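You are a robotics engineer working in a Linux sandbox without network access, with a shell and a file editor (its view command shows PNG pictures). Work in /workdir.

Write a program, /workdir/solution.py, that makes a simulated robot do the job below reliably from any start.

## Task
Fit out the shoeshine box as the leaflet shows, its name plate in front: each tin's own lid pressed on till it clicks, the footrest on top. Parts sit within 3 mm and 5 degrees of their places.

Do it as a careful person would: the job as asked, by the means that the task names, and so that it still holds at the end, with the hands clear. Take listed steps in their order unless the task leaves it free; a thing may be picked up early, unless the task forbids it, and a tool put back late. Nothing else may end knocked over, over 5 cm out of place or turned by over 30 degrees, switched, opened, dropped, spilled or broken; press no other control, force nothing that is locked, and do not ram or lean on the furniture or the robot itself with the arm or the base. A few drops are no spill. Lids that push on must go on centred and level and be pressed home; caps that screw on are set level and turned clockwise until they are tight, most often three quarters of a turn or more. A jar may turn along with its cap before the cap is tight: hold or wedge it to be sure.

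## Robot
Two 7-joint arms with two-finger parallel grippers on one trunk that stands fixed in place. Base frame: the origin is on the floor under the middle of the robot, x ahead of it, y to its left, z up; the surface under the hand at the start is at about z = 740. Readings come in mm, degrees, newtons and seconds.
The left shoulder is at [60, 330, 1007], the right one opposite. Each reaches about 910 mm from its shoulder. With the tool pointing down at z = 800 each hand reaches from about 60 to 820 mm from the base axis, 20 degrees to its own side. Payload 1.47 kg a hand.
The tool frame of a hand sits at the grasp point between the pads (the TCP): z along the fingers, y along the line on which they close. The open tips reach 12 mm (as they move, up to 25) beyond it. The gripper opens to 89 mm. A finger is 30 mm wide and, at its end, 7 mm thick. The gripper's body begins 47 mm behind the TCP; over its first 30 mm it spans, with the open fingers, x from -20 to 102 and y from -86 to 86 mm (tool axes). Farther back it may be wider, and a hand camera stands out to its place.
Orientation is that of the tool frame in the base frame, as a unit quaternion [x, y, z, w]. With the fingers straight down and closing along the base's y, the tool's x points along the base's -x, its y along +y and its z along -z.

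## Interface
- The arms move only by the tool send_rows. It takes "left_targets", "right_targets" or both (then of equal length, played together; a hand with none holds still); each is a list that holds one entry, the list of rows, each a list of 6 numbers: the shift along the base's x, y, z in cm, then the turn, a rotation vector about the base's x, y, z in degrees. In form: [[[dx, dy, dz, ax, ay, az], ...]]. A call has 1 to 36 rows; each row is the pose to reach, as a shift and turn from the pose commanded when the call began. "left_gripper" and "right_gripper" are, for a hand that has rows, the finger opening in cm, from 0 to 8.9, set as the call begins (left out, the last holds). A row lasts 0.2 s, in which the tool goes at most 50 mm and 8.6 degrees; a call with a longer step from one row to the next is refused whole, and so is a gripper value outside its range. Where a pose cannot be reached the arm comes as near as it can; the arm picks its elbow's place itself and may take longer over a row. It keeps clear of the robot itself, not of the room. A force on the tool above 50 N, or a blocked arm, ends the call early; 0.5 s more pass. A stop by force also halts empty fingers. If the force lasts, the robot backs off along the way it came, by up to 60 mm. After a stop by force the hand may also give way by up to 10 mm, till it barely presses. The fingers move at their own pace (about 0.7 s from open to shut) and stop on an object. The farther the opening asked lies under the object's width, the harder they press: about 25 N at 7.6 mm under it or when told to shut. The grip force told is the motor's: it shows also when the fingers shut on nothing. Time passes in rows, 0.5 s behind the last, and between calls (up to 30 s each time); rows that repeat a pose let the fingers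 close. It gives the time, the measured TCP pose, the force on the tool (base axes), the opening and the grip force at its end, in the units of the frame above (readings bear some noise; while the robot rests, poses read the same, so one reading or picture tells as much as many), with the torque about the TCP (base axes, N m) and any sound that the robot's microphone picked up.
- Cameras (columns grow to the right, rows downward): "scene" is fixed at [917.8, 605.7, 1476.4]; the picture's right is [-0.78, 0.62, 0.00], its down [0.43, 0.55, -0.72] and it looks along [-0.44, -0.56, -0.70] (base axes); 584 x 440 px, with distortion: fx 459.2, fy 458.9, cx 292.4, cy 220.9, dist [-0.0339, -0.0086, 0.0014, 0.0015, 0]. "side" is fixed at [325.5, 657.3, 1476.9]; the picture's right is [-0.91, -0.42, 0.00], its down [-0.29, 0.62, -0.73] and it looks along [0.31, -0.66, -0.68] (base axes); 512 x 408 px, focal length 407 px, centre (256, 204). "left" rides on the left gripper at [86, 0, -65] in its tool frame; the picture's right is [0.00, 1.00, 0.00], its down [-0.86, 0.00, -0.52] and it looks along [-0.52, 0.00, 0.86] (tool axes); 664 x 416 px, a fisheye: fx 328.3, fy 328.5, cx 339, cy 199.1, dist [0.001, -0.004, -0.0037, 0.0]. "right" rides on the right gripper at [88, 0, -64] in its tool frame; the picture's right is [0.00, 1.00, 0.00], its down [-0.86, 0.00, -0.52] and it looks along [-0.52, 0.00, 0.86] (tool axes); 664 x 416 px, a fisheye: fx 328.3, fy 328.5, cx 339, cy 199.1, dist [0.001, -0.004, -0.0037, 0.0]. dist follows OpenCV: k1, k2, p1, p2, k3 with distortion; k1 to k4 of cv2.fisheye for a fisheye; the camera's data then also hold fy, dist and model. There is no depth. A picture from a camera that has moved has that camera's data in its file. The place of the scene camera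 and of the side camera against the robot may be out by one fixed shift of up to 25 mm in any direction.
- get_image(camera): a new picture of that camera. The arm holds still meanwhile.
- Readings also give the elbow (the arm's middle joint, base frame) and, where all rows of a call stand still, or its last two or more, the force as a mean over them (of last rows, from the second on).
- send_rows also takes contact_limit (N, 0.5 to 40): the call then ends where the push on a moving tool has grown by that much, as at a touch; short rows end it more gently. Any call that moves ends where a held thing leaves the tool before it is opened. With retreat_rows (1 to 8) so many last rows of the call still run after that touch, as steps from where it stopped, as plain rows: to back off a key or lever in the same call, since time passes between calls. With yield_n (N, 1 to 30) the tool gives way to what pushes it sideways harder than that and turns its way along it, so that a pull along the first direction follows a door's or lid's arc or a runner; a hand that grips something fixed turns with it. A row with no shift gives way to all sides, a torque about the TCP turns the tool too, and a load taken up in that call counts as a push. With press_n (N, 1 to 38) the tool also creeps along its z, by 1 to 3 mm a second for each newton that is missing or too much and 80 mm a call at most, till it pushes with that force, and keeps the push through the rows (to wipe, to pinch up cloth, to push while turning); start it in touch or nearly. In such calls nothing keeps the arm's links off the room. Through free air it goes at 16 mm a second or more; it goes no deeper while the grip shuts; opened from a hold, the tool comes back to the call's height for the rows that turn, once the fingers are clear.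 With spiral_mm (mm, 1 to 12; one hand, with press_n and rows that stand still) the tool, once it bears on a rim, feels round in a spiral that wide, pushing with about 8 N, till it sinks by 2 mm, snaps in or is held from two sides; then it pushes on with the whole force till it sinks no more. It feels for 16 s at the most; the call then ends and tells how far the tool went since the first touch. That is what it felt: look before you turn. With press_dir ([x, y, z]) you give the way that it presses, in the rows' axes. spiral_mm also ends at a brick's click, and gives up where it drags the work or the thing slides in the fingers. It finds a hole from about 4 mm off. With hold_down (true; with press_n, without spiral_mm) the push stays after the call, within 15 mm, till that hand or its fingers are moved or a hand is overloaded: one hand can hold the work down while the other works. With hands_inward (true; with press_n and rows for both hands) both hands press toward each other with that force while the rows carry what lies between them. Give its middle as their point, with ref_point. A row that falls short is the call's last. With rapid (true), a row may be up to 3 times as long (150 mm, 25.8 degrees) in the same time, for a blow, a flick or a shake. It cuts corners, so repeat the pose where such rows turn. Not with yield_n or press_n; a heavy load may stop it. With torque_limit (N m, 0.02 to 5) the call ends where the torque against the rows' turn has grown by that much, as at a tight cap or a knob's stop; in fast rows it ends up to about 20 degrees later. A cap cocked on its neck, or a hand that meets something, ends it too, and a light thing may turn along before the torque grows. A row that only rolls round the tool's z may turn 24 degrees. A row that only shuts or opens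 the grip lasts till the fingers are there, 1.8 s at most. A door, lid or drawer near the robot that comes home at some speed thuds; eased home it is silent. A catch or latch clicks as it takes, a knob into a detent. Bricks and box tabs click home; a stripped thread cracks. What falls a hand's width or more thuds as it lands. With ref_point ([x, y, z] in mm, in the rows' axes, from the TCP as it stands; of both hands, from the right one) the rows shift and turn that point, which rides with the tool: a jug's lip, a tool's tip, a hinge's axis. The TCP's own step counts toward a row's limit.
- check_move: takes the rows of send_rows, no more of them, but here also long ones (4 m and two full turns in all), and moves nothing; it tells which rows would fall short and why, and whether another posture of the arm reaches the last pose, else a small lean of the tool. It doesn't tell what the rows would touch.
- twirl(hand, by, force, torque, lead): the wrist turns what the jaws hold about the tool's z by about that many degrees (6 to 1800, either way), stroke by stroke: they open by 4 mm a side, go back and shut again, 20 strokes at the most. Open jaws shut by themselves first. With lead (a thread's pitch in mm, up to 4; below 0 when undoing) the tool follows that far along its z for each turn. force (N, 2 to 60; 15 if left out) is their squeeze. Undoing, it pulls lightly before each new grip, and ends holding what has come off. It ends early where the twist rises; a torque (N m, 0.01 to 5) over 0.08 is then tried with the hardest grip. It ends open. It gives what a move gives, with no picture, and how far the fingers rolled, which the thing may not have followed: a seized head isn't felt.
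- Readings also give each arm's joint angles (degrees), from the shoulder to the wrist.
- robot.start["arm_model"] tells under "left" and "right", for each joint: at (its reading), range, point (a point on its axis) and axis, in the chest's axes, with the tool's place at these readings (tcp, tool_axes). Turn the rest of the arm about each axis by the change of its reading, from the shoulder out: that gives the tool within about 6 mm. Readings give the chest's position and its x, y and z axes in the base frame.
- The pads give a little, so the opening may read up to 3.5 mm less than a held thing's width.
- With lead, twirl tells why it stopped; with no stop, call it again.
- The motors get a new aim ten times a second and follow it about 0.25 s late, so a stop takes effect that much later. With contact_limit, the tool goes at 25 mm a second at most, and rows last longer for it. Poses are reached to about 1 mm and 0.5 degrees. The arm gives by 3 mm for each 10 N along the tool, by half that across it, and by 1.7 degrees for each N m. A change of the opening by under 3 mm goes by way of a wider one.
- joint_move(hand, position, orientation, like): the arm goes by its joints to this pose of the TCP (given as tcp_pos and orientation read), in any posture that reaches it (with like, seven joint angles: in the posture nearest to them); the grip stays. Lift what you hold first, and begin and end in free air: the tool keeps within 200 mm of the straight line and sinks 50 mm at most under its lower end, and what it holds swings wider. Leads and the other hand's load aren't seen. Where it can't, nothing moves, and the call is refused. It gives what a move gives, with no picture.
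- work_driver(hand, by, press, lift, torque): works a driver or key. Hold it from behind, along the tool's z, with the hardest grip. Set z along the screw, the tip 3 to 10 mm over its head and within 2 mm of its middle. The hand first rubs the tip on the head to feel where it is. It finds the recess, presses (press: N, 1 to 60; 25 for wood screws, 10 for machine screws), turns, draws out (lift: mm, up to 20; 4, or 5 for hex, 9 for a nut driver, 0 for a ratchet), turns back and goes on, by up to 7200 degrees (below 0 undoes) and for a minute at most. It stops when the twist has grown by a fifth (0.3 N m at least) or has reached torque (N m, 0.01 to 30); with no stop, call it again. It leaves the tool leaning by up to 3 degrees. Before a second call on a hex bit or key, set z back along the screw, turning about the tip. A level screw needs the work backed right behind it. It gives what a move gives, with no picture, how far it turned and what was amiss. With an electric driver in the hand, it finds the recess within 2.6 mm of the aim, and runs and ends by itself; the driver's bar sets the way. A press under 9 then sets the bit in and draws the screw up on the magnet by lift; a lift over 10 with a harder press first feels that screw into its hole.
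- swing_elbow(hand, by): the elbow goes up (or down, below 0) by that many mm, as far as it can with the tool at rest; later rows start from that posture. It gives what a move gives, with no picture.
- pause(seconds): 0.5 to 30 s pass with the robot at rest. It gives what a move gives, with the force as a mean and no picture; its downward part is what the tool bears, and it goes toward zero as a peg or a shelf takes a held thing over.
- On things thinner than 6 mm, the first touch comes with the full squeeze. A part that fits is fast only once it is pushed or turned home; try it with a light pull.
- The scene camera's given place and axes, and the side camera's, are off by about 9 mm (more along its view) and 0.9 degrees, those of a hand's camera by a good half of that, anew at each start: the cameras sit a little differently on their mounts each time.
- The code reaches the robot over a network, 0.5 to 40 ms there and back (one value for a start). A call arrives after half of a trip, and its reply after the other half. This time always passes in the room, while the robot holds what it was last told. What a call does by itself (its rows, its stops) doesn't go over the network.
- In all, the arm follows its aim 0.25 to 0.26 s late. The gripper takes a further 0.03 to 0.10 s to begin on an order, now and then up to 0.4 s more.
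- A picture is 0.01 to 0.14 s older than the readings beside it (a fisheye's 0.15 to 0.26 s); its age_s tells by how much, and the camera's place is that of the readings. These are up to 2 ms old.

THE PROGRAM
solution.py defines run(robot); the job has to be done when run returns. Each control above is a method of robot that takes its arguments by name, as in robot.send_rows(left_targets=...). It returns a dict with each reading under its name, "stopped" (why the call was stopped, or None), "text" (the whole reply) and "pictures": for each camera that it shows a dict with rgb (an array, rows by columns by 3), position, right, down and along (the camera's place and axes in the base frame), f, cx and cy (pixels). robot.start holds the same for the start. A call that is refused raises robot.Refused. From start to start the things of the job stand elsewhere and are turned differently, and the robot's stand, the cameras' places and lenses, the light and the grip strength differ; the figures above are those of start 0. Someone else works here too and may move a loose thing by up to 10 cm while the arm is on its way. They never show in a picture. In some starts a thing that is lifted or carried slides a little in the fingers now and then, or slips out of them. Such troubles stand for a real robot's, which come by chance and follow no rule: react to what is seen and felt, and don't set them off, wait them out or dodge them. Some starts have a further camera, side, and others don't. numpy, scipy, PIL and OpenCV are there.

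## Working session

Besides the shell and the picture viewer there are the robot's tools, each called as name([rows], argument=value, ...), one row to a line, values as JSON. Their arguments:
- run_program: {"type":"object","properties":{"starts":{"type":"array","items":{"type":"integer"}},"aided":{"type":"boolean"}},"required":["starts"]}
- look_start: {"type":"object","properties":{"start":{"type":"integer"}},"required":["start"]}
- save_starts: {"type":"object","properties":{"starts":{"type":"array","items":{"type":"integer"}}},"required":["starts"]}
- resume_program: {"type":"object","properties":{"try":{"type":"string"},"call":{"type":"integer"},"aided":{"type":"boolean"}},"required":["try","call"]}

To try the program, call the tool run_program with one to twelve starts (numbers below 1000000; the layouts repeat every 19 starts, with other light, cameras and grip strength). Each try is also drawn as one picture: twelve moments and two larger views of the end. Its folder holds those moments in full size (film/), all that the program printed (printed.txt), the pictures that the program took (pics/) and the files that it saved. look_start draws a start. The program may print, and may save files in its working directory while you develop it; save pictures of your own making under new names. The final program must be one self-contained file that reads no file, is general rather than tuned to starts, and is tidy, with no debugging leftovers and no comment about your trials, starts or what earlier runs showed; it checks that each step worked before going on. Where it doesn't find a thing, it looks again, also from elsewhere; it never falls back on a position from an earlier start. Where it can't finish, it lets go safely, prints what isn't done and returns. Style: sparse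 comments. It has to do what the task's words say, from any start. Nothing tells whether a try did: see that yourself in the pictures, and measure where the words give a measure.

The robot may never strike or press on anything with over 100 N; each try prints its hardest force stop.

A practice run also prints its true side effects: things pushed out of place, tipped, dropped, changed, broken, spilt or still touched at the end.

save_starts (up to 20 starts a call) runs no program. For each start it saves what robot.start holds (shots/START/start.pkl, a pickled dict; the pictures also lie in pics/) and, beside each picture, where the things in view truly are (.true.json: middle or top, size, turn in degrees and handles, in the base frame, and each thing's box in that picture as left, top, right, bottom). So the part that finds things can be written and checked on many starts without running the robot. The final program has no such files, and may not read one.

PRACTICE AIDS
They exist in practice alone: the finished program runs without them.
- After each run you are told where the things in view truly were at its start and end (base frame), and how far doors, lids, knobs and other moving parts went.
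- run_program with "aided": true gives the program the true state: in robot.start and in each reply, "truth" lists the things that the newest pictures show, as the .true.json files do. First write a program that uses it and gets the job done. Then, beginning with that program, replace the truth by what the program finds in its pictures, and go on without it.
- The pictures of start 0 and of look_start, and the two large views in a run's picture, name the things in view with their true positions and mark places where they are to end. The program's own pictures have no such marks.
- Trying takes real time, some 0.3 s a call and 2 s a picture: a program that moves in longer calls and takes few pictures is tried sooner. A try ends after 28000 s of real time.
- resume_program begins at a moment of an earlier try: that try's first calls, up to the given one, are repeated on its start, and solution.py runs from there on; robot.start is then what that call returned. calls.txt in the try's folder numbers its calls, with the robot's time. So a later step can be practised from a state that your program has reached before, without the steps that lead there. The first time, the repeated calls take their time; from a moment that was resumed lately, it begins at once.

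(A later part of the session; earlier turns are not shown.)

```bash
cd /workdir && cat build.sh && wc -l src/*.py && ls
```

```text
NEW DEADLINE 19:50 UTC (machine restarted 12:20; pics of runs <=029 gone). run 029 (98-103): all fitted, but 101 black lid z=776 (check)
101: lid at 776 was latched (no 2nd click, lifts tin) -> fine
#!/bin/bash
# build.sh [final]: concatenates src into solution.py (with the logging layer unless final)
cd /workdir; cat src/[a-y]_*.py > solution.py; [ "$1" = final ] || cat src/z_debug.py $EXTRA >> solution.py; python3 -m py_compile solution.py && wc -l solution.py
   264 src/a_geo.py
   200 src/b_models.py
   588 src/c_view.py
   231 src/d_arm.py
   165 src/e_plan.py
   570 src/f_job.py
    96 src/z_debug.py
  2114 total
__pycache__
at.py
base.txt
bench.sh
brief.sh
build.sh
calib.pkl
calib0.py
cam.py
colours.pkl
crop.py
dev.py
ed.py
exp
fix003.npy
flow.sh
found19.pkl
found20.pkl
found21.pkl
found22.pkl
found23.pkl
found24.pkl
found25.pkl
found26.pkl
found27.pkl
found28.pkl
found29.pkl
found30.pkl
found31.pkl
found32.pkl
found33.pkl
found34.pkl
found35.pkl
found36.pkl
found37.pkl
hard.txt
hist.py
meas.py
mont.py
o1.txt
o2.txt
odd.sh
pics
pp.sh
runs
shots
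show.py
solution.py
src
start0
sum.sh
t1.py
t10.py
t11.py
t12.py
t13.py
t14.py
t15.py
t16.py
t17.py
t18.py
t19.py
t2.py
t20.py
t21.py
t22.py
t23.py
t24.py
t25.py
t26.py
t27.py
t28.py
t29.py
t3.py
t30.py
t31.py
t32.py
t33.py
t34.py
t35.py
t36.py
t37.py
t38.py
t39.py
t4.py
t5.py
t6.py
t7.py
t8.py
t9.py
tools_truth.py
v
```

```bash
cd /workdir && sed -n 1,420p src/f_job.py
```

```text
# ---------------------------------------------------------------- the job

# Views for the left hand, mirrored for the right: spot from the box's middle, distance, azimuth, pitch.
FIRST_LOOK = [(-20, 90, 390, 0, 10), (-20, 40, 370, -50, 10)]
SURVEY = [(-10, 60, 340, 0, 10), (90, 90, 300, 0, 25), (20, 50, 290, 60, 0), (20, 130, 310, -70, 0),
          (-225, 110, 300, 0, 0), (-215, 410, 300, 0, 0), (10, 310, 300, 70, 0), (30, 470, 300, 0, 0),
          (170, 390, 300, 0, 25)]
SECOND_SURVEY = [(-140, 0, 280, -60, 0), (0, 20, 280, 30, 15), (130, 200, 280, -40, 25), (-60, 240, 280, -40, 0),
                 (-290, 250, 280, 50, 0), (-130, 500, 280, -50, 0), (120, 500, 280, 30, 25)]
# The room that is left free round the spot where a part went missing.
UNSURE = Shape([block(both(130), both(130), (0, 110), 'unknown')], 0)


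def offset(part, goal):
    """How far a part's foot and middle are from their places, and by how much it is turned."""
    height = part.shape.corners[:, 2].max()
    shift = np.linalg.norm(placed(part.T - goal, np.outer((0, height / 2), Z)), axis=1).max()
    turn = angle(part.T[:3, 2], goal[:3, 2])
    if part.kind not in ROUND:
        turn = max(turn, 90 - abs(90 - angle(part.T[:3, 0], goal[:3, 0])))
    return shift, turn


class Job:
    def __init__(self, robot):
        self.robot, latest = robot, dict(robot.start)
        self.arms = [Arm(robot, side, latest) for side in ('left', 'right')]
        self.bench = Thing('bench', BENCH, pose((640, 0, BOARD_Z)))
        self.box = Thing('box', BOX)
        self.seats = {Thing(name, SHAPES[name]): seat for step in STEPS for name, seat in step}
        self.fitted, self.aside, self.last_seen = set(), [], {}
        self.moves, self.puts, self.presses = Counter(), Counter(), Counter()
        self.reviewed, self.shaken = set(), False

    def things(self, *but):
        """All that is known to stand on the table."""
        but += tuple(arm.held for arm in self.arms)
        return [t for t in (self.bench, self.box, *self.seats) if t.T is not None and t not in but]

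    def relief(self, *but):
        return Relief(self.things(*but) + [Thing('unsure', UNSURE, pose((*spot[:2], BOARD_Z)))
                                           for part, spot in self.last_seen.items() if part.T is None])

    def tin_of(self, lid):
        return next(t for t in self.seats if t.name == lid.name.replace('lid', 'tin'))

    def goal(self, part):
        if part.kind == 'lid':
            return pose(self.tin_of(part).T[:3, 3] + Z * LID_SEAT, self.box.T[:3, :3])
        return self.box.T @ self.seats[part]

    def rails(self, name):
        return [self.bench.T @ pose((*spot, 0)) for spot in RAILS if 'divider' in name]

    def other(self, arm):
        return self.arms[arm is self.arms[0]]

    def park(self, arm):
        if np.linalg.norm((arm.tool - arm.rest)[:3, 3]) > 15:
            arm.travel(arm.rest, self.relief())
            arm.home()

    def use(self, arm):
        self.park(self.other(arm))
        if arm.twisted and not arm.held:
            self.park(arm)
        return arm

    def nearest_arm(self, point):
        return self.use(min(self.arms, key=lambda arm: np.linalg.norm(point - arm.shoulder)
                            + 0.15 * np.linalg.norm(point - arm.tool[:3, 3])))

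    # ------------------------------------------------------------ looking

    def look(self, arm, point, distance, azimuth, pitch=0):
        R, relief = facing(azimuth, pitch), self.relief()
        tool = arm.drawn_in(pose(point - R @ (CAMERA + distance * CLEAR_SIGHT), R), 15)
        tool[0, 3] = max(tool[0, 3], 290)
        arm.travel(arm.drawn_in(raised(tool, relief.lift(tool, arm.skin(), 16, 25)), 12), relief)
        return arm.photo()

    def look_round(self, arm, point, distance):
        """Three views of a point from different sides."""
        azimuth = heading(point - arm.shoulder)
        first = -65 * np.sign(arm.wrist(arm.tool)[2] or 1)
        return [self.look(arm, point, distance, azimuth + side) for side in (first, 0, -first)]

    def survey(self, spots):
        views = []
        for arm in self.arms:
            self.use(arm)
            for dx, dy, distance, azimuth, pitch in spots:
                point = self.bench.T[:3, 3] + (dx, dy * arm.sign, 0)
                views.append(self.look(arm, point, distance, azimuth * arm.sign, pitch))
        return views

    def seek(self, views, near=None, bar=1.0):
        """Searches the views for the missing parts, near a point or all over; tells whether all are found."""
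        def region(points):
            dx, dy, _ = (points - self.bench.T[:3, 3]).T
            close = near is None or np.linalg.norm((points - near)[:, :2], axis=1) < 170
            return close & (abs(dy) < 585) & (dx > -440) & (dx < 330)

        missing = [t for t in self.seats if t.T is None]
        return len(identify(missing, views, self.things(), region, self.rails, bar)) == len(missing)

    def take_stock(self):
        """Finds the box and all parts, and calibrates the hand cameras on the way."""
        for arm in self.arms:
            arm.home()
        views = self.survey(FIRST_LOOK)
        for spots in (SURVEY, SECOND_SURVEY):
            for arm in self.arms:
                arm.mount[:] = 0
            for view in views:
                view.place()
            self.box.T = find_box(views, [self.bench])
            self.bench.T = pose(self.box.T[:3, 3])
            views += self.survey(spots)
            if calibrate(self.box, views) > 0.45:
                break
        else:
            raise Hopeless('the box is not found')
        self.bench.T = pose(self.box.T[:3, 3])
        if not self.seek(views):
            self.seek(views + self.survey(SECOND_SURVEY))
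        for name in ('short divider', 'post'):
            pair = [t for t in self.seats if t.name == name]
            if all(t.T is not None for t in pair) and pair[0].centre[1] > pair[1].centre[1]:
                pair[0].T, pair[1].T = pair[1].T, pair[0].T

    def lose(self, part):
        self.last_seen[part], part.T = part.centre, None
        self.fitted.discard(part)

    def find_again(self, part):
        """Searches where a part went missing and then all over; a weak lead gets a closer look."""
        spot = self.last_seen.get(part, self.box.centre) * (1, 1, 0) + Z * BOARD_Z
        for spots, bar in ((None, 0.95), (SURVEY, 0.9), (SECOND_SURVEY, 0.9), (None, 0.75)):
            near = None if spots else spot
            views = self.survey(spots) if spots else self.look_round(self.nearest_arm(spot), spot, 300 * bar)
            self.seek(views, near)
            missing = [t for t in self.seats if t.T is None]
            if part in missing:
                self.seek(views, near, 0.5)
                for lead in (t for t in missing if t.T is not None):
                    guess = lead.centre
                    close = self.look_round(self.nearest_arm(guess), guess, 170 + 0.8 * lead.shape.radius)
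                    if not self.confirm(lead, close, bar):
                        lead.T = None
                        self.seek(close, guess)
            if part.T is not None:
                break
        else:
            raise Hopeless(f'the {part.name} is nowhere to be seen')
        for thing in self.things(self.bench, self.box, part):
            reach = 35 if thing in self.fitted else 200
            if np.linalg.norm(thing.centre - part.centre) < reach and not self.still_there(thing, views):
                self.lose(thing)

    def still_there(self, part, views):
        """Whether the views agree with where a part is thought to be, or don't show that place."""
        others = self.things(part)
        for view in views:
            view.set_backdrop(others)
        support, trial = best_fit(part, [part.T], views, others, (2, 1.5, 1), RESTING / 10)
        return rate(part.shape, part.T[None], views)[2][0] < 0.3 or belief(trial, views, support) > 0.6

    def confirm(self, part, views, bar=0.8):
        """Measures a part in fresh views; tells whether it is where it was thought to be."""
        others, start = self.things(part), part.T
        for view in views:
            view.set_backdrop(others)
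        score = belief(part, views, measure_closely(part, views, others))
        if tell_ends(part, views, others):
            score = belief(part, views, measure_closely(part, views, others))
        if score < bar:
            part.T = start
        return score >= bar

    def box_in(self, views):
        """The box as the views show it, and how well they bear that out; several views also trim the camera."""
        others = self.things(self.box) + [arm.held for arm in self.arms if arm.held]
        starts = self.box.T, find_box(views, others, self.box.T)
        support, trial = best_fit(self.box, starts, views, others, (3, 2, 1.5, 1), RESTING)
        if support > 0.55 and len(views) > 1:
            support = fit(trial, views, others, (2.5, 1.5, 1), RESTING, mounts=[views[0].mount], play=MOUNT_TRIM)
        return trial, support

    def follow_box(self, arm, views):
        """Measures the box, which is loose, and moves all that is in it along."""
        inside = [t for t in self.things(self.bench, self.box)
                  if (abs(apply(inv(self.box.T), t.centre))[:2] < (85, 155)).all()]

        def shift(T):
            for thing in inside:
                thing.T = T @ inv(self.box.T) @ thing.T
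            self.box.T = T

        box, support = self.box_in(views)
        if support < 0.55:
            wide = self.look_round(arm, self.box.T[:3, 3], 350)
            shift(find_box(wide, self.things(self.box, *inside)))
            box, support = max(self.box_in(wide), self.box_in(views), key=lambda result: result[1])
            if support < 0.3:
                raise Hopeless('the box is not found')
        shift(box.T)

    def check_seat(self, part, views, limit):
        """Measures a part that should be in its place; tells whether it sits there well."""
        goal, others = self.goal(part), self.things(part)
        # A divider beside its slots has one face just where the other belongs.
        starts = [goal @ pose(X * x) for x in ((0, -6.5, 6.5) if part.kind == 'divider' else (0,))]
        support, level = best_fit(part, starts, views, others, (4, 3, 2, 1.5, 1), RESTING)
        free = best_fit(part, [goal], views, others, (4, 3, 2, 1.5, 1), FREE)[0]
        if support < max(0.55 if part.kind == 'divider' else 0.3, 0.75 * free):
            return False
        shift, turn = offset(level, goal)
        part.T = level.T
        return shift < limit and (turn < 4 or part.kind == 'post')

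    def check_hold(self, arm, views):
        """Corrects the grasp if the part has slid between the pads."""
        part = arm.held
        if part.kind in ('tin', 'lid') or len(views) > 1:
            trial = Thing(part.name, part.shape, part.T)
            support = fit_in_hand(trial, arm.tool, views)
            sideways = (trial.centre - part.centre) * (1, 1, 0)
            # One view tells distance poorly, and parts slide downward.
            if len(views) == 1 and np.linalg.norm(sideways) < 3.5:
                trial.T = pose(-sideways) @ trial.T
            shift, turn = offset(trial, part.T)
            if support > 0.4 and (shift > 2.5 or turn > 4):
                part.T, arm.grasp = trial.T, Grasp(inv(trial.T) @ arm.tool, arm.grasp.width)

    def review(self):
        """Looks over the whole box and takes up again what no longer sits well."""
        arm = self.nearest_arm(self.box.centre)
        views = sum((self.look_round(arm, apply(self.box.T, (0, y, 30)), 240) for y in both(65)), [])
        self.follow_box(arm, views)
        self.fitted = {part for part in self.fitted if self.check_seat(part, views, 2.5)}
        self.shaken = False

    # ------------------------------------------------------------ taking hold

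    def plan(self, part, goal, relief, holder=None):
        stands = [T for T in self.rails(part.name)
                  if not any(overlap(Thing(part.name, part.shape, T), t) for t in self.things(part, self.bench))]
        return Plan(self.arms, part, goal, relief, stands, holder)

    def plan_pick(self, part, goal):
        """A plan whose first moves the robot agrees it can make, or None."""
        relief = self.relief(part)
        for _ in range(10):
            plan = self.plan(part, goal, relief)
            if plan.cost == np.inf:
                break
            arm, tool = self.use(plan.arm), plan.pose_at(plan.start)[0]
            way = [arm.drawn_in(backed(tool, 45), 4), tool, raised(tool, 15)]
            then = plan.next_pose()
            if not arm.can_follow(way):
                arm.shunned.append(tool)
            elif not arm.can_follow(way + [arm.drawn_in(raised(then, 50), 4), then]):
                arm.shunned.append(then)
            else:
                return plan
        return None

    def easiest(self, tools, cost):
        """The arm that is best placed for one of the poses, and which; None if none can be reached."""
        for _ in range(10):
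            total = np.array([arm.strain(tools, 20) + cost for arm in self.arms])
            if not np.isfinite(total).any():
                break
            a, k = np.unravel_index(total.argmin(), total.shape)
            arm = self.use(self.arms[a])
            if arm.can_follow([arm.drawn_in(backed(tools[k], 45), 4), tools[k]]):
                return arm, k
            arm.shunned.append(tools[k])
        return None, None

    def set_aside(self, part):
        self.aside.insert(0, part)
        self.fitted.discard(part)
        return True

    def uncover(self, part, goal):
        """Chooses a part that has to go, because it lies on this one or in its place."""
        places = np.array([part.T] if goal is None else [part.T, goal])
        covers = [t for t in self.things(part, self.bench, self.box, *self.aside)
                  if Relief([t]).lift(places, part.shape.edges[:, :3], -3, 0).max() > 4]
        return covers and self.set_aside(max(covers, key=lambda t: t.centre[2]))

    def set_neighbour_aside(self, part, goal):
        """Chooses a neighbour that has to go, because it keeps the fingers from a part."""
        places = np.array([part.T] if goal is None else [part.T, goal])
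        near = KDTree(np.concatenate(placed(places, part.shape.edges[:, :3])))
        gaps = {t: near.query(apply(t.T, t.shape.edges[:, :3]))[0].min()
                for t in self.things(part, self.bench, self.box, *self.fitted, *self.aside)}
        loose = [t for t in sorted(gaps, key=gaps.get)[:3] if gaps[t] < 100]
        for group in [(t,) for t in loose] + list(itertools.combinations(loose, 2)):
            if self.plan(part, goal, self.relief(part, *group)).cost < np.inf:
                return self.set_aside(group[0])
        return False

    def lift_clear(self, part):
        """Takes a part that lies awkwardly by any pinch, and lays it on open ground."""
        tools, widths, cost = map(np.concatenate, zip(*(rough_pinches(part, seed) for seed in range(20))))
        crowd, gaps = crowding(tools, widths, self.relief(part))
        arm, k = self.easiest(tools, cost + crowd)
        if arm:
            self.take(arm, part, tools[k], Grasp(inv(part.T) @ tools[k], widths[k]), gaps[k])
            self.lay_down(arm)
        return bool(arm)

    def drag_clear(self, part):
        """Draws a part by its top away from what keeps the fingers off it."""
        relief = self.relief(part)
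        shift = way_out(part, relief)
        point = part.centre + unit(shift) * min(0.2 * np.ptp(apply(part.T, part.shape.corners) @ unit(shift)), 40)
        point[2] = Relief([part]).under(point, 4)
        tools = np.array([pose(point, rot(0, 0, yaw)) @ grasp.T for yaw in range(0, 180, 15)
                          for grasp in pinches(0, X, Z, [np.zeros(3)], (0, 15, 30))])
        crowd = sum(crowding(raised(pose(s) @ tools, 1), np.zeros(len(tools)), relief)[0] for s in (0 * shift, shift))
        arm, k = self.easiest(tools, crowd)
        if not arm or not shift.any():
            return False
        arm.travel(arm.drawn_in(raised(tools[k], 25), 4), self.relief(), **arm.opening(0))
        arm.feel(raised(tools[k], -4), 3)
        arm.go([pose(shift) @ arm.tool], 4, press_n=4, press_dir=[0, 0, -1])
        arm.go([arm.drawn_in(raised(arm.tool, 40), 4)], 12)
        self.lose(part)
        self.shaken = True
        return True

    def close_on(self, arm, part, tool, grasp):
        """Goes in from before the tool's pose and grips the part."""
        if not arm.reach(tool, 1.2) and np.linalg.norm((arm.tool - tool)[:3, 3]) > 2.5:
            arm.shunned.append(tool)
            arm.go([arm.drawn_in(backed(tool, 45), 4)], 12)
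            raise Trouble(f'the fingers met something beside the {part.name}')
        opening = arm.width
        arm.grip(0)
        if not -4 < arm.width - grasp.width < 3:
            arm.shunned.append(tool)
            arm.grip(opening)
            arm.go([arm.drawn_in(backed(tool, 45), 4)], 12)
            raise Trouble(f'the fingers missed the {part.name}')
        miss = (inv(tool) @ arm.tool)[:3, 3] * (1, 0, 1)
        arm.held, arm.grasp = part, Grasp(grasp.T @ pose(miss), grasp.width)
        part.T = arm.tool @ inv(arm.grasp.T)

    def take(self, arm, part, tool, grasp, gap):
        arm.travel(arm.drawn_in(backed(tool, 45), 4), self.relief(), **arm.opening(grasp.width + 2 * gap))
        if best_fit(part, [part.T], [arm.photo()], self.things(part), (2, 1.5, 1), RESTING / 20)[0] < 0.2:
            self.lose(part)
            raise Trouble(f'the {part.name} is no longer where it was')
        self.close_on(arm, part, tool, grasp)
        rise = self.relief().lift(part.T, part.shape.edges[:, :3], 3, 4)
        arm.feel(arm.drawn_in(raised(arm.tool, np.clip(rise, 10, 50)), 2), 15, 8)

    def pick(self, part):
        goal = None if part in self.aside else self.goal(part)
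        if self.uncover(part, goal):
            return
        plan = self.plan_pick(part, goal)
        if plan:
            tool, gap = plan.pose_at(plan.start)
            self.take(plan.arm, part, tool, plan.grasp, gap)
        elif not (self.set_neighbour_aside(part, goal) or self.lift_clear(part) or self.drag_clear(part)):
            raise Hopeless(f'there is no way to take hold of the {part.name}')

    def hand_over(self, giver, meeting):
        part, taker, relief = giver.held, self.other(giver), self.relief()
        grasp = meeting.turn @ meeting.grasp.T
        lift = max(relief.lift(meeting.T @ giver.grasp.T, giver.skin(), 16, 25),
                   relief.lift(meeting.T @ grasp, HAND_SKIN, 16, 25))
        giver.travel(raised(meeting.T, lift) @ giver.grasp.T, relief)
        taker.travel(backed(part.T @ grasp, 90), relief, **taker.opening(meeting.grasp.width + 14))
        self.check_hold(giver, [giver.photo(), taker.photo()])
        tool = part.T @ grasp
        taker.go([backed(tool, 40)], 15)
        try:
            self.close_on(taker, part, tool, meeting.grasp)
        except Trouble:
            taker.go([backed(tool, 120)], 20)
            self.park(taker)
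            raise
        giver.let_go(7, 110)
        self.park(giver)

    # ------------------------------------------------------------ putting down

    def carry(self, arm):
        """Takes the held part to its place, to a free spot, or to the other hand."""
        part = arm.held
        goal = None if part in self.aside else self.goal(part)
        for _ in range(12):
            plan = self.plan(part, goal, self.relief(), arm)
            if plan.cost == np.inf:
                break
            if not arm.can_follow([arm.drawn_in(raised(plan.next_pose(), 50), 4), plan.next_pose()]):
                arm.shunned.append(plan.next_pose())
            elif isinstance(plan.move, Meeting):
                return self.hand_over(arm, plan.move)
            else:
                return self.put(arm, plan, plan.move.T is goal)
        self.lay_down(arm)

    def lay_down(self, arm):
        """Lays the held part on open ground just as it hangs."""
        part, relief = arm.held, self.relief()
        tools = free_places(part, part.T[:3, :3], relief, 300) @ arm.grasp.T
        cost = arm.strain(tools, 50) + relief.lift(raised(tools, 15), arm.skin(), 16, 0)
        if not np.isfinite(cost).any():
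            raise Hopeless(f'there is no way to put the {part.name} down')
        arm.travel(raised(tools[cost.argmin()], 30), relief)
        arm.feel(raised(arm.tool, -45), 3, 3)
        self.aside = [t for t in self.aside if t is not part]
```

```bash
cd /workdir && sed -n 420,575p src/f_job.py; cat src/z_debug.py; cat sum.sh flow.sh brief.sh odd.sh
```

```text
        self.aside = [t for t in self.aside if t is not part]
        arm.let_go(7)
        self.lose(part)

    def put(self, arm, plan, final):
        part, turn, relief = arm.held, plan.move.turn[plan.index], self.relief()
        tool = plan.next_pose()
        arm.travel(arm.drawn_in(raised(tool, relief.lift(tool, arm.skin(), 8, 12)), 4), relief)
        view = arm.photo()
        self.check_hold(arm, [view])
        if final:
            box, support = self.box_in([view])
            if support < 0.45 or offset(box, self.box.T)[0] > 4:
                before = self.box.T
                self.follow_box(arm, self.look_round(arm, self.box.centre, 300))
                if offset(self.box, before)[0] > 1.5:
                    raise Trouble('the box has moved')
                arm.travel(arm.drawn_in(raised(tool, relief.lift(tool, arm.skin(), 8, 12)), 4), relief)
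        tool = plan.move.T @ turn @ arm.grasp.T
        entry = ENTRY.get(part.kind, 0) if final else 12 * (part.kind == 'divider' and plan.move.T[2, 2] > 0.9)
        self.puts[part] += final
        lidding, arm.clicked = final and part.kind == 'lid', False
        arm.reach(raised(tool, entry + 7), 0.6, arm.foot())
        if lidding:
            if arm.push(tool, (6, 12, 16)):
                part = self.join(part, arm)
                arm.set_down(self.goal(part) @ turn @ arm.grasp.T)
        elif not (arm.insert(tool, entry) if entry else arm.set_down(tool)) and final:
            arm.feel(arm.drawn_in(raised(tool, entry + 25), 4), 15, 8)
            self.set_aside(part)
            self.shaken = True
            raise Trouble(f'the {part.name} does not go into its place')
        self.aside = [t for t in self.aside if t is not part]
        # A lid that touches down early has brought its tin along, so it is fast.
        if part.kind == 'lid' and self.puts[part] and not final and (arm.tool - tool)[2, 3] > 9:
            self.join(part)
        else:
            part.T = raised(part.T, (tool - arm.tool)[2, 3])
        arm.let_go(min(plan.move.gap[plan.index], 4))
        if lidding and arm.clicked and part.kind == 'lid':
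            self.join(part)

    def join(self, lid, holder=None):
        """From its click on, a lid is one with its tin."""
        tin = self.tin_of(lid)
        closed = Thing(f'closed {tin.name}', SHAPES[f'closed {tin.name}'], lid.T @ pose(-Z * LID_SEAT))
        self.seats = {closed if t is tin else t: seat for t, seat in self.seats.items() if t is not lid}
        self.fitted.discard(tin)
        self.aside = [t for t in self.aside if t not in (tin, lid)]
        if holder:
            holder.held, holder.grasp = closed, Grasp(raised(holder.grasp.T, LID_SEAT), holder.grasp.width)
        return closed

    def press(self, part):
        """Presses a lid or a divider with the shut fingers; tells whether it has gone home."""
        goal, (_, half, top) = self.goal(part), part.shape.corners.max(0)
        self.presses[part] += 1
        rests = []
        for y in (0,) if part.kind == 'lid' else both(0.65 * half):
            touches = [grasp.T for grasp in pinches(0, X, Z, [(0, y, top)], (0, 30))]
            tools = np.concatenate(goal @ (np.eye(4)[None] if y else twins(part.kind))[:, None] @ touches)
            arm, k = self.easiest(tools, crowding(raised(tools, 4), np.zeros(len(tools)), self.relief(part))[0])
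            if not arm:
                return False
            tool = tools[k]
            arm.travel(arm.drawn_in(raised(tool, 30), 4), self.relief(), **arm.opening(0))
            arm.push(tool, (12, 22, 30) if part.kind == 'lid' else (8, 8))
            rests.append(abs(arm.tool - tool)[2, 3])
            arm.go([arm.drawn_in(raised(tool, 40), 4)], 12)
        return arm.clicked if part.kind == 'lid' else max(rests) < 2

    # ------------------------------------------------------------ the steps

    def attend(self, part):
        """Looks closely at a part, and then accepts it, presses it home or picks it up."""
        arm = self.nearest_arm(part.centre)
        views = self.look_round(arm, part.centre, 150 + 0.8 * part.shape.radius)
        near = part not in self.aside and offset(part, self.goal(part))[0] < 12
        if near:
            self.follow_box(arm, views)
        if near and part.kind != 'lid':
            seated = self.check_seat(part, views, 2.4 if part.kind in ENTRY else min(1.5 + 0.3 * self.puts[part], 2.4))
            if part.kind == 'divider':
                seated = ((self.fitted or notches_shown(part, views, self.things(part)) > -0.05)
                          and (seated or self.presses[part] < 3 and self.press(part)))
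            if seated:
                return self.fitted.add(part)
        if not self.confirm(part, views):
            return self.lose(part)
        shift, turn = offset(part, self.goal(part))
        if near and part.kind == 'divider' and shift < 2.4 and turn < 3:
            return self.fitted.add(part)
        if near and part.kind == 'lid':
            if self.presses[part] <= self.puts[part] and shift < 4.5 and turn < 8:
                return self.press(part) and self.join(part)
            self.aside.append(part)
            self.shaken = True
        self.pick(part)

    def advance(self):
        """Makes the next move; tells whether there was one left to make."""
        holder = next((arm for arm in self.arms if arm.held), None)
        lost = [part for part in self.seats if part.T is None]
        waiting = self.aside + [part for part in self.seats if part not in self.fitted]
        part = holder.held if holder else next(iter(lost + waiting), None)
        stage = part.kind if part else 'end'
        self.moves[part] += 1
        if self.moves[part] > 30:
            raise Hopeless(f'the {part.name} will not go into its place' if part else 'the parts do not stay in place')
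        try:
            if holder:
                self.carry(holder)
            elif lost:
                self.find_again(part)
            elif not self.aside and (self.shaken or stage in {'post', 'end'} - self.reviewed):
                self.review()
                self.reviewed.add(stage)
            elif part:
                self.attend(part)
            else:
                return False
        except Dropped as trouble:
            print(trouble)
            self.lose(trouble.part)
            self.shaken = True
        except (Trouble, self.robot.Refused) as trouble:
            print(trouble)
        return True

    def do(self):
        self.take_stock()
        while self.advance():
            pass

    def finish(self):
        for arm in self.arms:
            if arm.held:
                arm.feel(raised(arm.tool, TABLE_Z - arm.tool[2, 3]))
                arm.let_go(6)
            self.park(arm)


def run(robot):
    job = Job(robot)
    for stage in (job.do, job.finish):
        try:
            stage()
        except (Trouble, Hopeless, robot.Refused) as trouble:
            print(f'Stopped: {trouble}')
    undone = [part.name for part in job.seats if part not in job.fitted]
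    print(f"Not done: {', '.join(undone)}" if undone else 'The box is fitted out.')


# ======== practice-only logging
import pickle, time, traceback
np.set_printoptions(precision=1, suppress=True, linewidth=220)
LOG = open('log.txt', 'w'); META = []; PATH = []; TRUTH = []; STATE = {'calls': 0}; T0 = time.time()
def log(*a):
    print(*a, file=LOG, flush=True)
def kind_of(n):
    for k, v in (('lid', None), ('tin', None), ('post', 'post'), ('brush', 'brush'), ('bottle', 'bottle'), ('dauber', 'dauber'), ('box', 'box')):
        if k in n and (k != 'tin' or n.endswith('tin')): return v or n.split()[1] + ' ' + k
    return n
def err(t, T=None):
    T = t.T if T is None else T
    if T is None: return 'lost'
    c = apply(T, t.shape.centre if 'closed' not in t.name else Z * 18); L = [u for u in TRUTH if kind_of(u['name']) == (t.name if 'closed' not in t.name else t.name[7:-3] + 'lid') and u['centre'][1] > -790]
    if not L: return f'at {c}'
    u = min(L, key=lambda u: np.linalg.norm(c - u['centre']))
    s = f"err {c - u['centre']} tilt {angle(T[:3, 2], Z):.1f}/{u['tilt']}"
    if t.kind not in ROUND and u['tilt'] < 10: s += ' yaw %.1f' % (wrap(2 * (heading(T[:3, 0]) - u['yaw'] - 90 * (t.kind != 'post'))) / 2)
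    return s
def extra(r):
    return [l[:200] for l in r['text'].split('\n') if l.strip() and not any(k in l for k in ('clock', 'tcp_pos', 'orientation', 'ft_force', '_moment', 'gripper_width', 'grip_force', 'joint angles', '_elbow', 'chest', 'joints allow', 'mean force', 'hardest press', 'as much as was asked'))]
class Spy:
    def __init__(s, robot): s.r = robot; s.start = robot.start; s.Refused = robot.Refused; TRUTH[:] = robot.start.get('truth') or []
    def __getattr__(s, name):
        def call(**kw):
            STATE['calls'] += 1; r = getattr(s.r, name)(**kw)
            for h in ('left', 'right'):
                if h + '_elbow' in r: PATH.append((STATE['calls'], h, *r[h + '_joint angles'], *r[h + '_elbow'], *r[h + '_tcp_pos']))
            if 'snap' in r['text']: log('   snap in', name, STATE['calls'])
            if name == 'get_image':
                if r.get('truth') is not None:
                    names = {u['name'] for u in r['truth']}
                    TRUTH[:] = r['truth'] + [u for u in TRUTH if u['name'] not in names]
            elif name == 'check_move':
                if 'short' in r['text'] or STATE.setdefault('cm', 0) < 1: log('   check_move', repr(r['text'][:500])); STATE['cm'] = 1
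            elif [l for l in extra(r) if 'heard: snap' not in l]:
                h = kw.get('hand') or ('left' if 'left_targets' in kw else 'right')
                log('   !', STATE['calls'], h, np.array(r[h + '_tcp_pos']), 'J', np.round(r[h + '_joint angles']), extra(r))
            return r
        return call
def trace(cls, name, after, before=None):
    old = getattr(cls, name) if cls else globals()[name]
    def new(*a, **k):
        b = before(*a, **k) if before else None
        r = old(*a, **k); after(r, b, *a, **k); return r
    setattr(cls, name, new) if cls else globals().__setitem__(name, new)
def _photo(v, b, arm):
    job = STATE['job']
    META.append(dict(side=arm.side, tool=arm.tool, width=arm.width, mount=arm.mount, call=STATE['calls'], truth=list(TRUTH), held=arm.held and arm.held.name,
                     things=[(t.name, t.T) for t in (job.bench, job.box, *job.seats)], cam={k: x for k, x in v.picture.items() if k != 'rgb'}))
trace(Arm, 'photo', _photo)
trace(Job, '__init__', lambda r, b, job, robot: STATE.update(job=job))
trace(None, 'calibrate', lambda r, b, box, views: log('calibrate %.2f' % r, box.T[:3, 3], err(box), [a.mount for a in STATE['job'].arms]))
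trace(None, 'identify', lambda r, b, missing, *a, **k: [log('  found' if t in r else '  MISSING', t.name, *(('%.2f' % t.score, t.centre.round(), err(t)) if t in r else ())) for t in missing])
trace(None, 'belief', lambda r, b, t, v, sup: STATE.update(belief='belief %.2f support %.2f' % (r, sup)))
trace(None, 'fit', lambda r, b, t, *a, **k: STATE.update(fits=STATE.get('fits', [])[-3:] + [(r, t, t.T)]))
trace(Job, 'attend', lambda *a, **k: None, lambda job, part: log(f'== {part.name}{" ASIDE" * (part in job.aside)} pic {len(META)} call {STATE["calls"]} t {time.time() - T0:.0f}'))
trace(Job, 'review', lambda r, b, job: log(' reviewed; struck', [t.name for t in b - job.fitted]), lambda job: (log('== review pic', len(META), 'call', STATE['calls']), set(job.fitted))[1])
trace(Job, 'confirm', lambda r, b, job, part, views, *a: log(' confirm', r, STATE['belief'], err(part)))
trace(Job, 'still_there', lambda r, b, job, part, views: log('  still_there', part.name, r, STATE['belief'], err(part)), lambda *a: STATE.update(belief='unseen'))
trace(Job, 'box_in', lambda r, b, job, views: log('  box %d views %.2f' % (len(views), r[1]), 'moved', (r[0].T - job.box.T)[:2, 3], err(r[0])))
trace(Job, 'check_seat', lambda r, b, job, part, views, lim: log(' seat', part.name, r, 'support %.2f %.2f' % (max(f[0] for f in STATE['fits'][-4 if part.kind == 'divider' else -2:-1]), STATE['fits'][-1][0]), 'off', np.array(offset(part, job.goal(part))), err(part)))
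def _hold(r, b, job, arm, views):
    f = STATE['fits'][-1]
    log('  hold', 'prior', err(arm.held, b), *(('| fit %.2f' % f[0], err(arm.held, f[2]), 'taken' if arm.held.T is not b else '') if f[1].name == arm.held.name else ()), 'pic', len(META) - 1)
trace(Job, 'check_hold', _hold, lambda job, arm, views: (STATE.update(fits=[(0, job.box, None)]), arm.held.T)[1])
def _plan(plan, b, job, part, goal):
    if not plan: return log(' NO PLAN')
    a, gap = plan.pose_at(plan.start); n = plan.next_pose()
    log(' plan', plan.arm.side, 'cost %.1f' % plan.cost, 'w', plan.grasp.width, 'gap', gap, 'at', plan.grasp.T[:3, 3], 'tilt %.0f>%.0f' % (angle(a[:3, 2], -Z), angle(n[:3, 2], -Z)), 'az %.0f' % heading(n[:3, 0]), 'wrist', np.round(plan.arm.wrist(a)), np.round(plan.arm.wrist(n)), 'goal' if plan.move.T is goal else type(plan.move).__name__)
trace(Job, 'plan_pick', _plan)
def J(arm): return np.round(arm.latest[arm.side + '_joint angles'])
trace(Job, 'close_on', lambda r, b, job, arm, part, tool, g: log('  gripped %.1f' % arm.width, 'hover support %.2f' % b, 'call', STATE['calls']), lambda *a: STATE['fits'][-1][0])
trace(Arm, 'insert', lambda r, b, arm, tool, entry: log('  inserted', r, (arm.tool - tool)[:3, 3], 'calls', STATE['calls'] - b, 'from call', b), lambda *a: STATE['calls'])
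trace(Arm, 'set_down', lambda r, b, arm, tool: log('  set_down', r, (arm.tool - tool)[:3, 3], 'calls', STATE['calls'] - b), lambda *a: STATE['calls'])
trace(Arm, 'push', lambda r, b, arm, tool, f: log('  pushed', r, (arm.tool - tool)[:3, 3], 'calls', STATE['calls'] - b), lambda *a: STATE['calls'])
trace(Job, 'press', lambda r, b, job, part: log('  PRESS', part.name, r))
trace(Job, 'lose', lambda r, b, job, part: log(' LOST', part.name, 'last fit %.2f' % STATE['fits'][-1][0], 'pic', len(META) - 1, 'call', STATE['calls']))
trace(Job, 'easiest', lambda r, b, job, tools, cost: log('  easiest', r[0] and (r[0].side, 'cost %.1f' % cost[r[1]], 'tilt %.0f' % angle(tools[r[1], :3, 2], -Z), tools[r[1], :3, 3]), 'of', np.isfinite(cost).sum()))
trace(Job, 'lift_clear', lambda r, b, job, part: log('  LIFTCLEAR', part.name, r))
trace(Job, 'drag_clear', lambda r, b, job, part: log('  DRAG', part.name, r))
trace(None, 'way_out', lambda r, b, *a: log('  DRAG by', r))
trace(Job, 'uncover', lambda r, b, job, *a: r and log('  UNCOVER', job.aside[0].name))
trace(Job, 'hand_over', lambda r, b, job, *a: log('  handed over', *[J(a) for a in job.arms]))
_init = Trouble.__init__
Trouble.__init__ = lambda s, *a: (log(' TROUBLE', *a, 'call', STATE['calls'], 'pic', len(META) - 1), _init(s, *a))[1]
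_run = run
def run(robot):
    try:
        _run(Spy(robot))
    except Exception:
        log(traceback.format_exc()); print(traceback.format_exc()[-1500:])
    finally:
        log('end t %.0f cpu %.0f calls %d pics %d' % (time.time() - T0, time.process_time(), STATE['calls'], len(META))); pickle.dump(META, open('meta.pkl', 'wb')); pickle.dump(PATH, open('path.pkl', 'wb'))
#!/bin/bash
for d in /workdir/runs/$1*; do echo "--- $(basename $d)"; grep -E "TROUBLE|STAGED|HOPELESS|LIFTCLEAR|DRAG|UNCOVER|LOST|False|MISSING|PRESS|   !|NO PLAN|ASIDE|handed|Traceback|Error|end t|struck \['|calls [0-9][0-9] |found [a-z ]* (0\.|1\.[01])|Meeting|Stances|would fall|check_move .*short" $d/log.txt | cut -c1-${2:-200} | head -${3:-40}; done
#!/bin/bash
# flow.sh RUN "from pattern" lines
n=$(grep -n "$2" runs/$1*/log.txt | head -1 | cut -d: -f1); tail -n +$n runs/$1*/log.txt | grep -E "^==|STAGED|TROUBLE|HOPELESS|DRAG|UNCOVER|LIFTCLEAR|MISSING|found|NO PLAN|struck \['|confirm False|PRESS|set_down False|leant|Traceback" | grep -vE "== review|slipped out" | sed -E 's/ call [0-9]+ t [0-9]+//; s/ call [0-9]+//; s/ +/ /g; s/ box \[.*//; s/ yaw .*//; s/the fingers //; s/oxblood/ox/; s/divider/div/; s/ ?\[ ?/[/g; s/\. / /g' | cut -c1-100 | uniq | head -${3:-100} | paste -sd'|'
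#!/bin/bash
# brief.sh RUN from to : compact log
grep -vE "hardest press|^  box |^ seat .* True|still_there .* True|check_move|^== review|reviewed; struck \[\]|^ LOST|slipped out|^  gripped|set_down True.* calls [12]$|inserted True.*calls [1-5] " runs/$1*/log.txt | sed -E 's/ wrist .*\] ([a-zA-Z]+)$/ \1/; s/ gap [0-9.]+ at \[[^]]*\]//; s/ confirm/ c/; s/belief/b/; s/support/s/g; s/ call [0-9]+ t [0-9]+//; s/ +/ /g; s/ box \[.*//' | cut -c1-${4:-170} | sed -n "$2,$3p"
#!/bin/bash
./brief.sh $1 17 900 ${3:-140} | grep -vE "^ plan.*goal$|^== |c True b (1\.[3-9]|2)[0-9. s]*err \[-?[01]\.[0-9]? -?[01]\.[0-9]? -?[01]\.[0-9]? ?\] tilt (0.0/0|90.0/90)|found [a-z ]*(1\.[3-9]|2)[0-9.]* \[[^]]*\] err \[-?[01]\.[0-9]? -?[01]\.[0-9]? -?[01]\.[0-9]? ?\] tilt (0.0/0|90.0/90)|hold prior err \[-?[01]\.[0-9]? -?[01]\.[0-9]? -?[01]\.[0-9]? ?\] tilt 0\.[0-9]/[01] [^n]*$|pushed True|set_down True|struck" | uniq | head -${2:-100}
```

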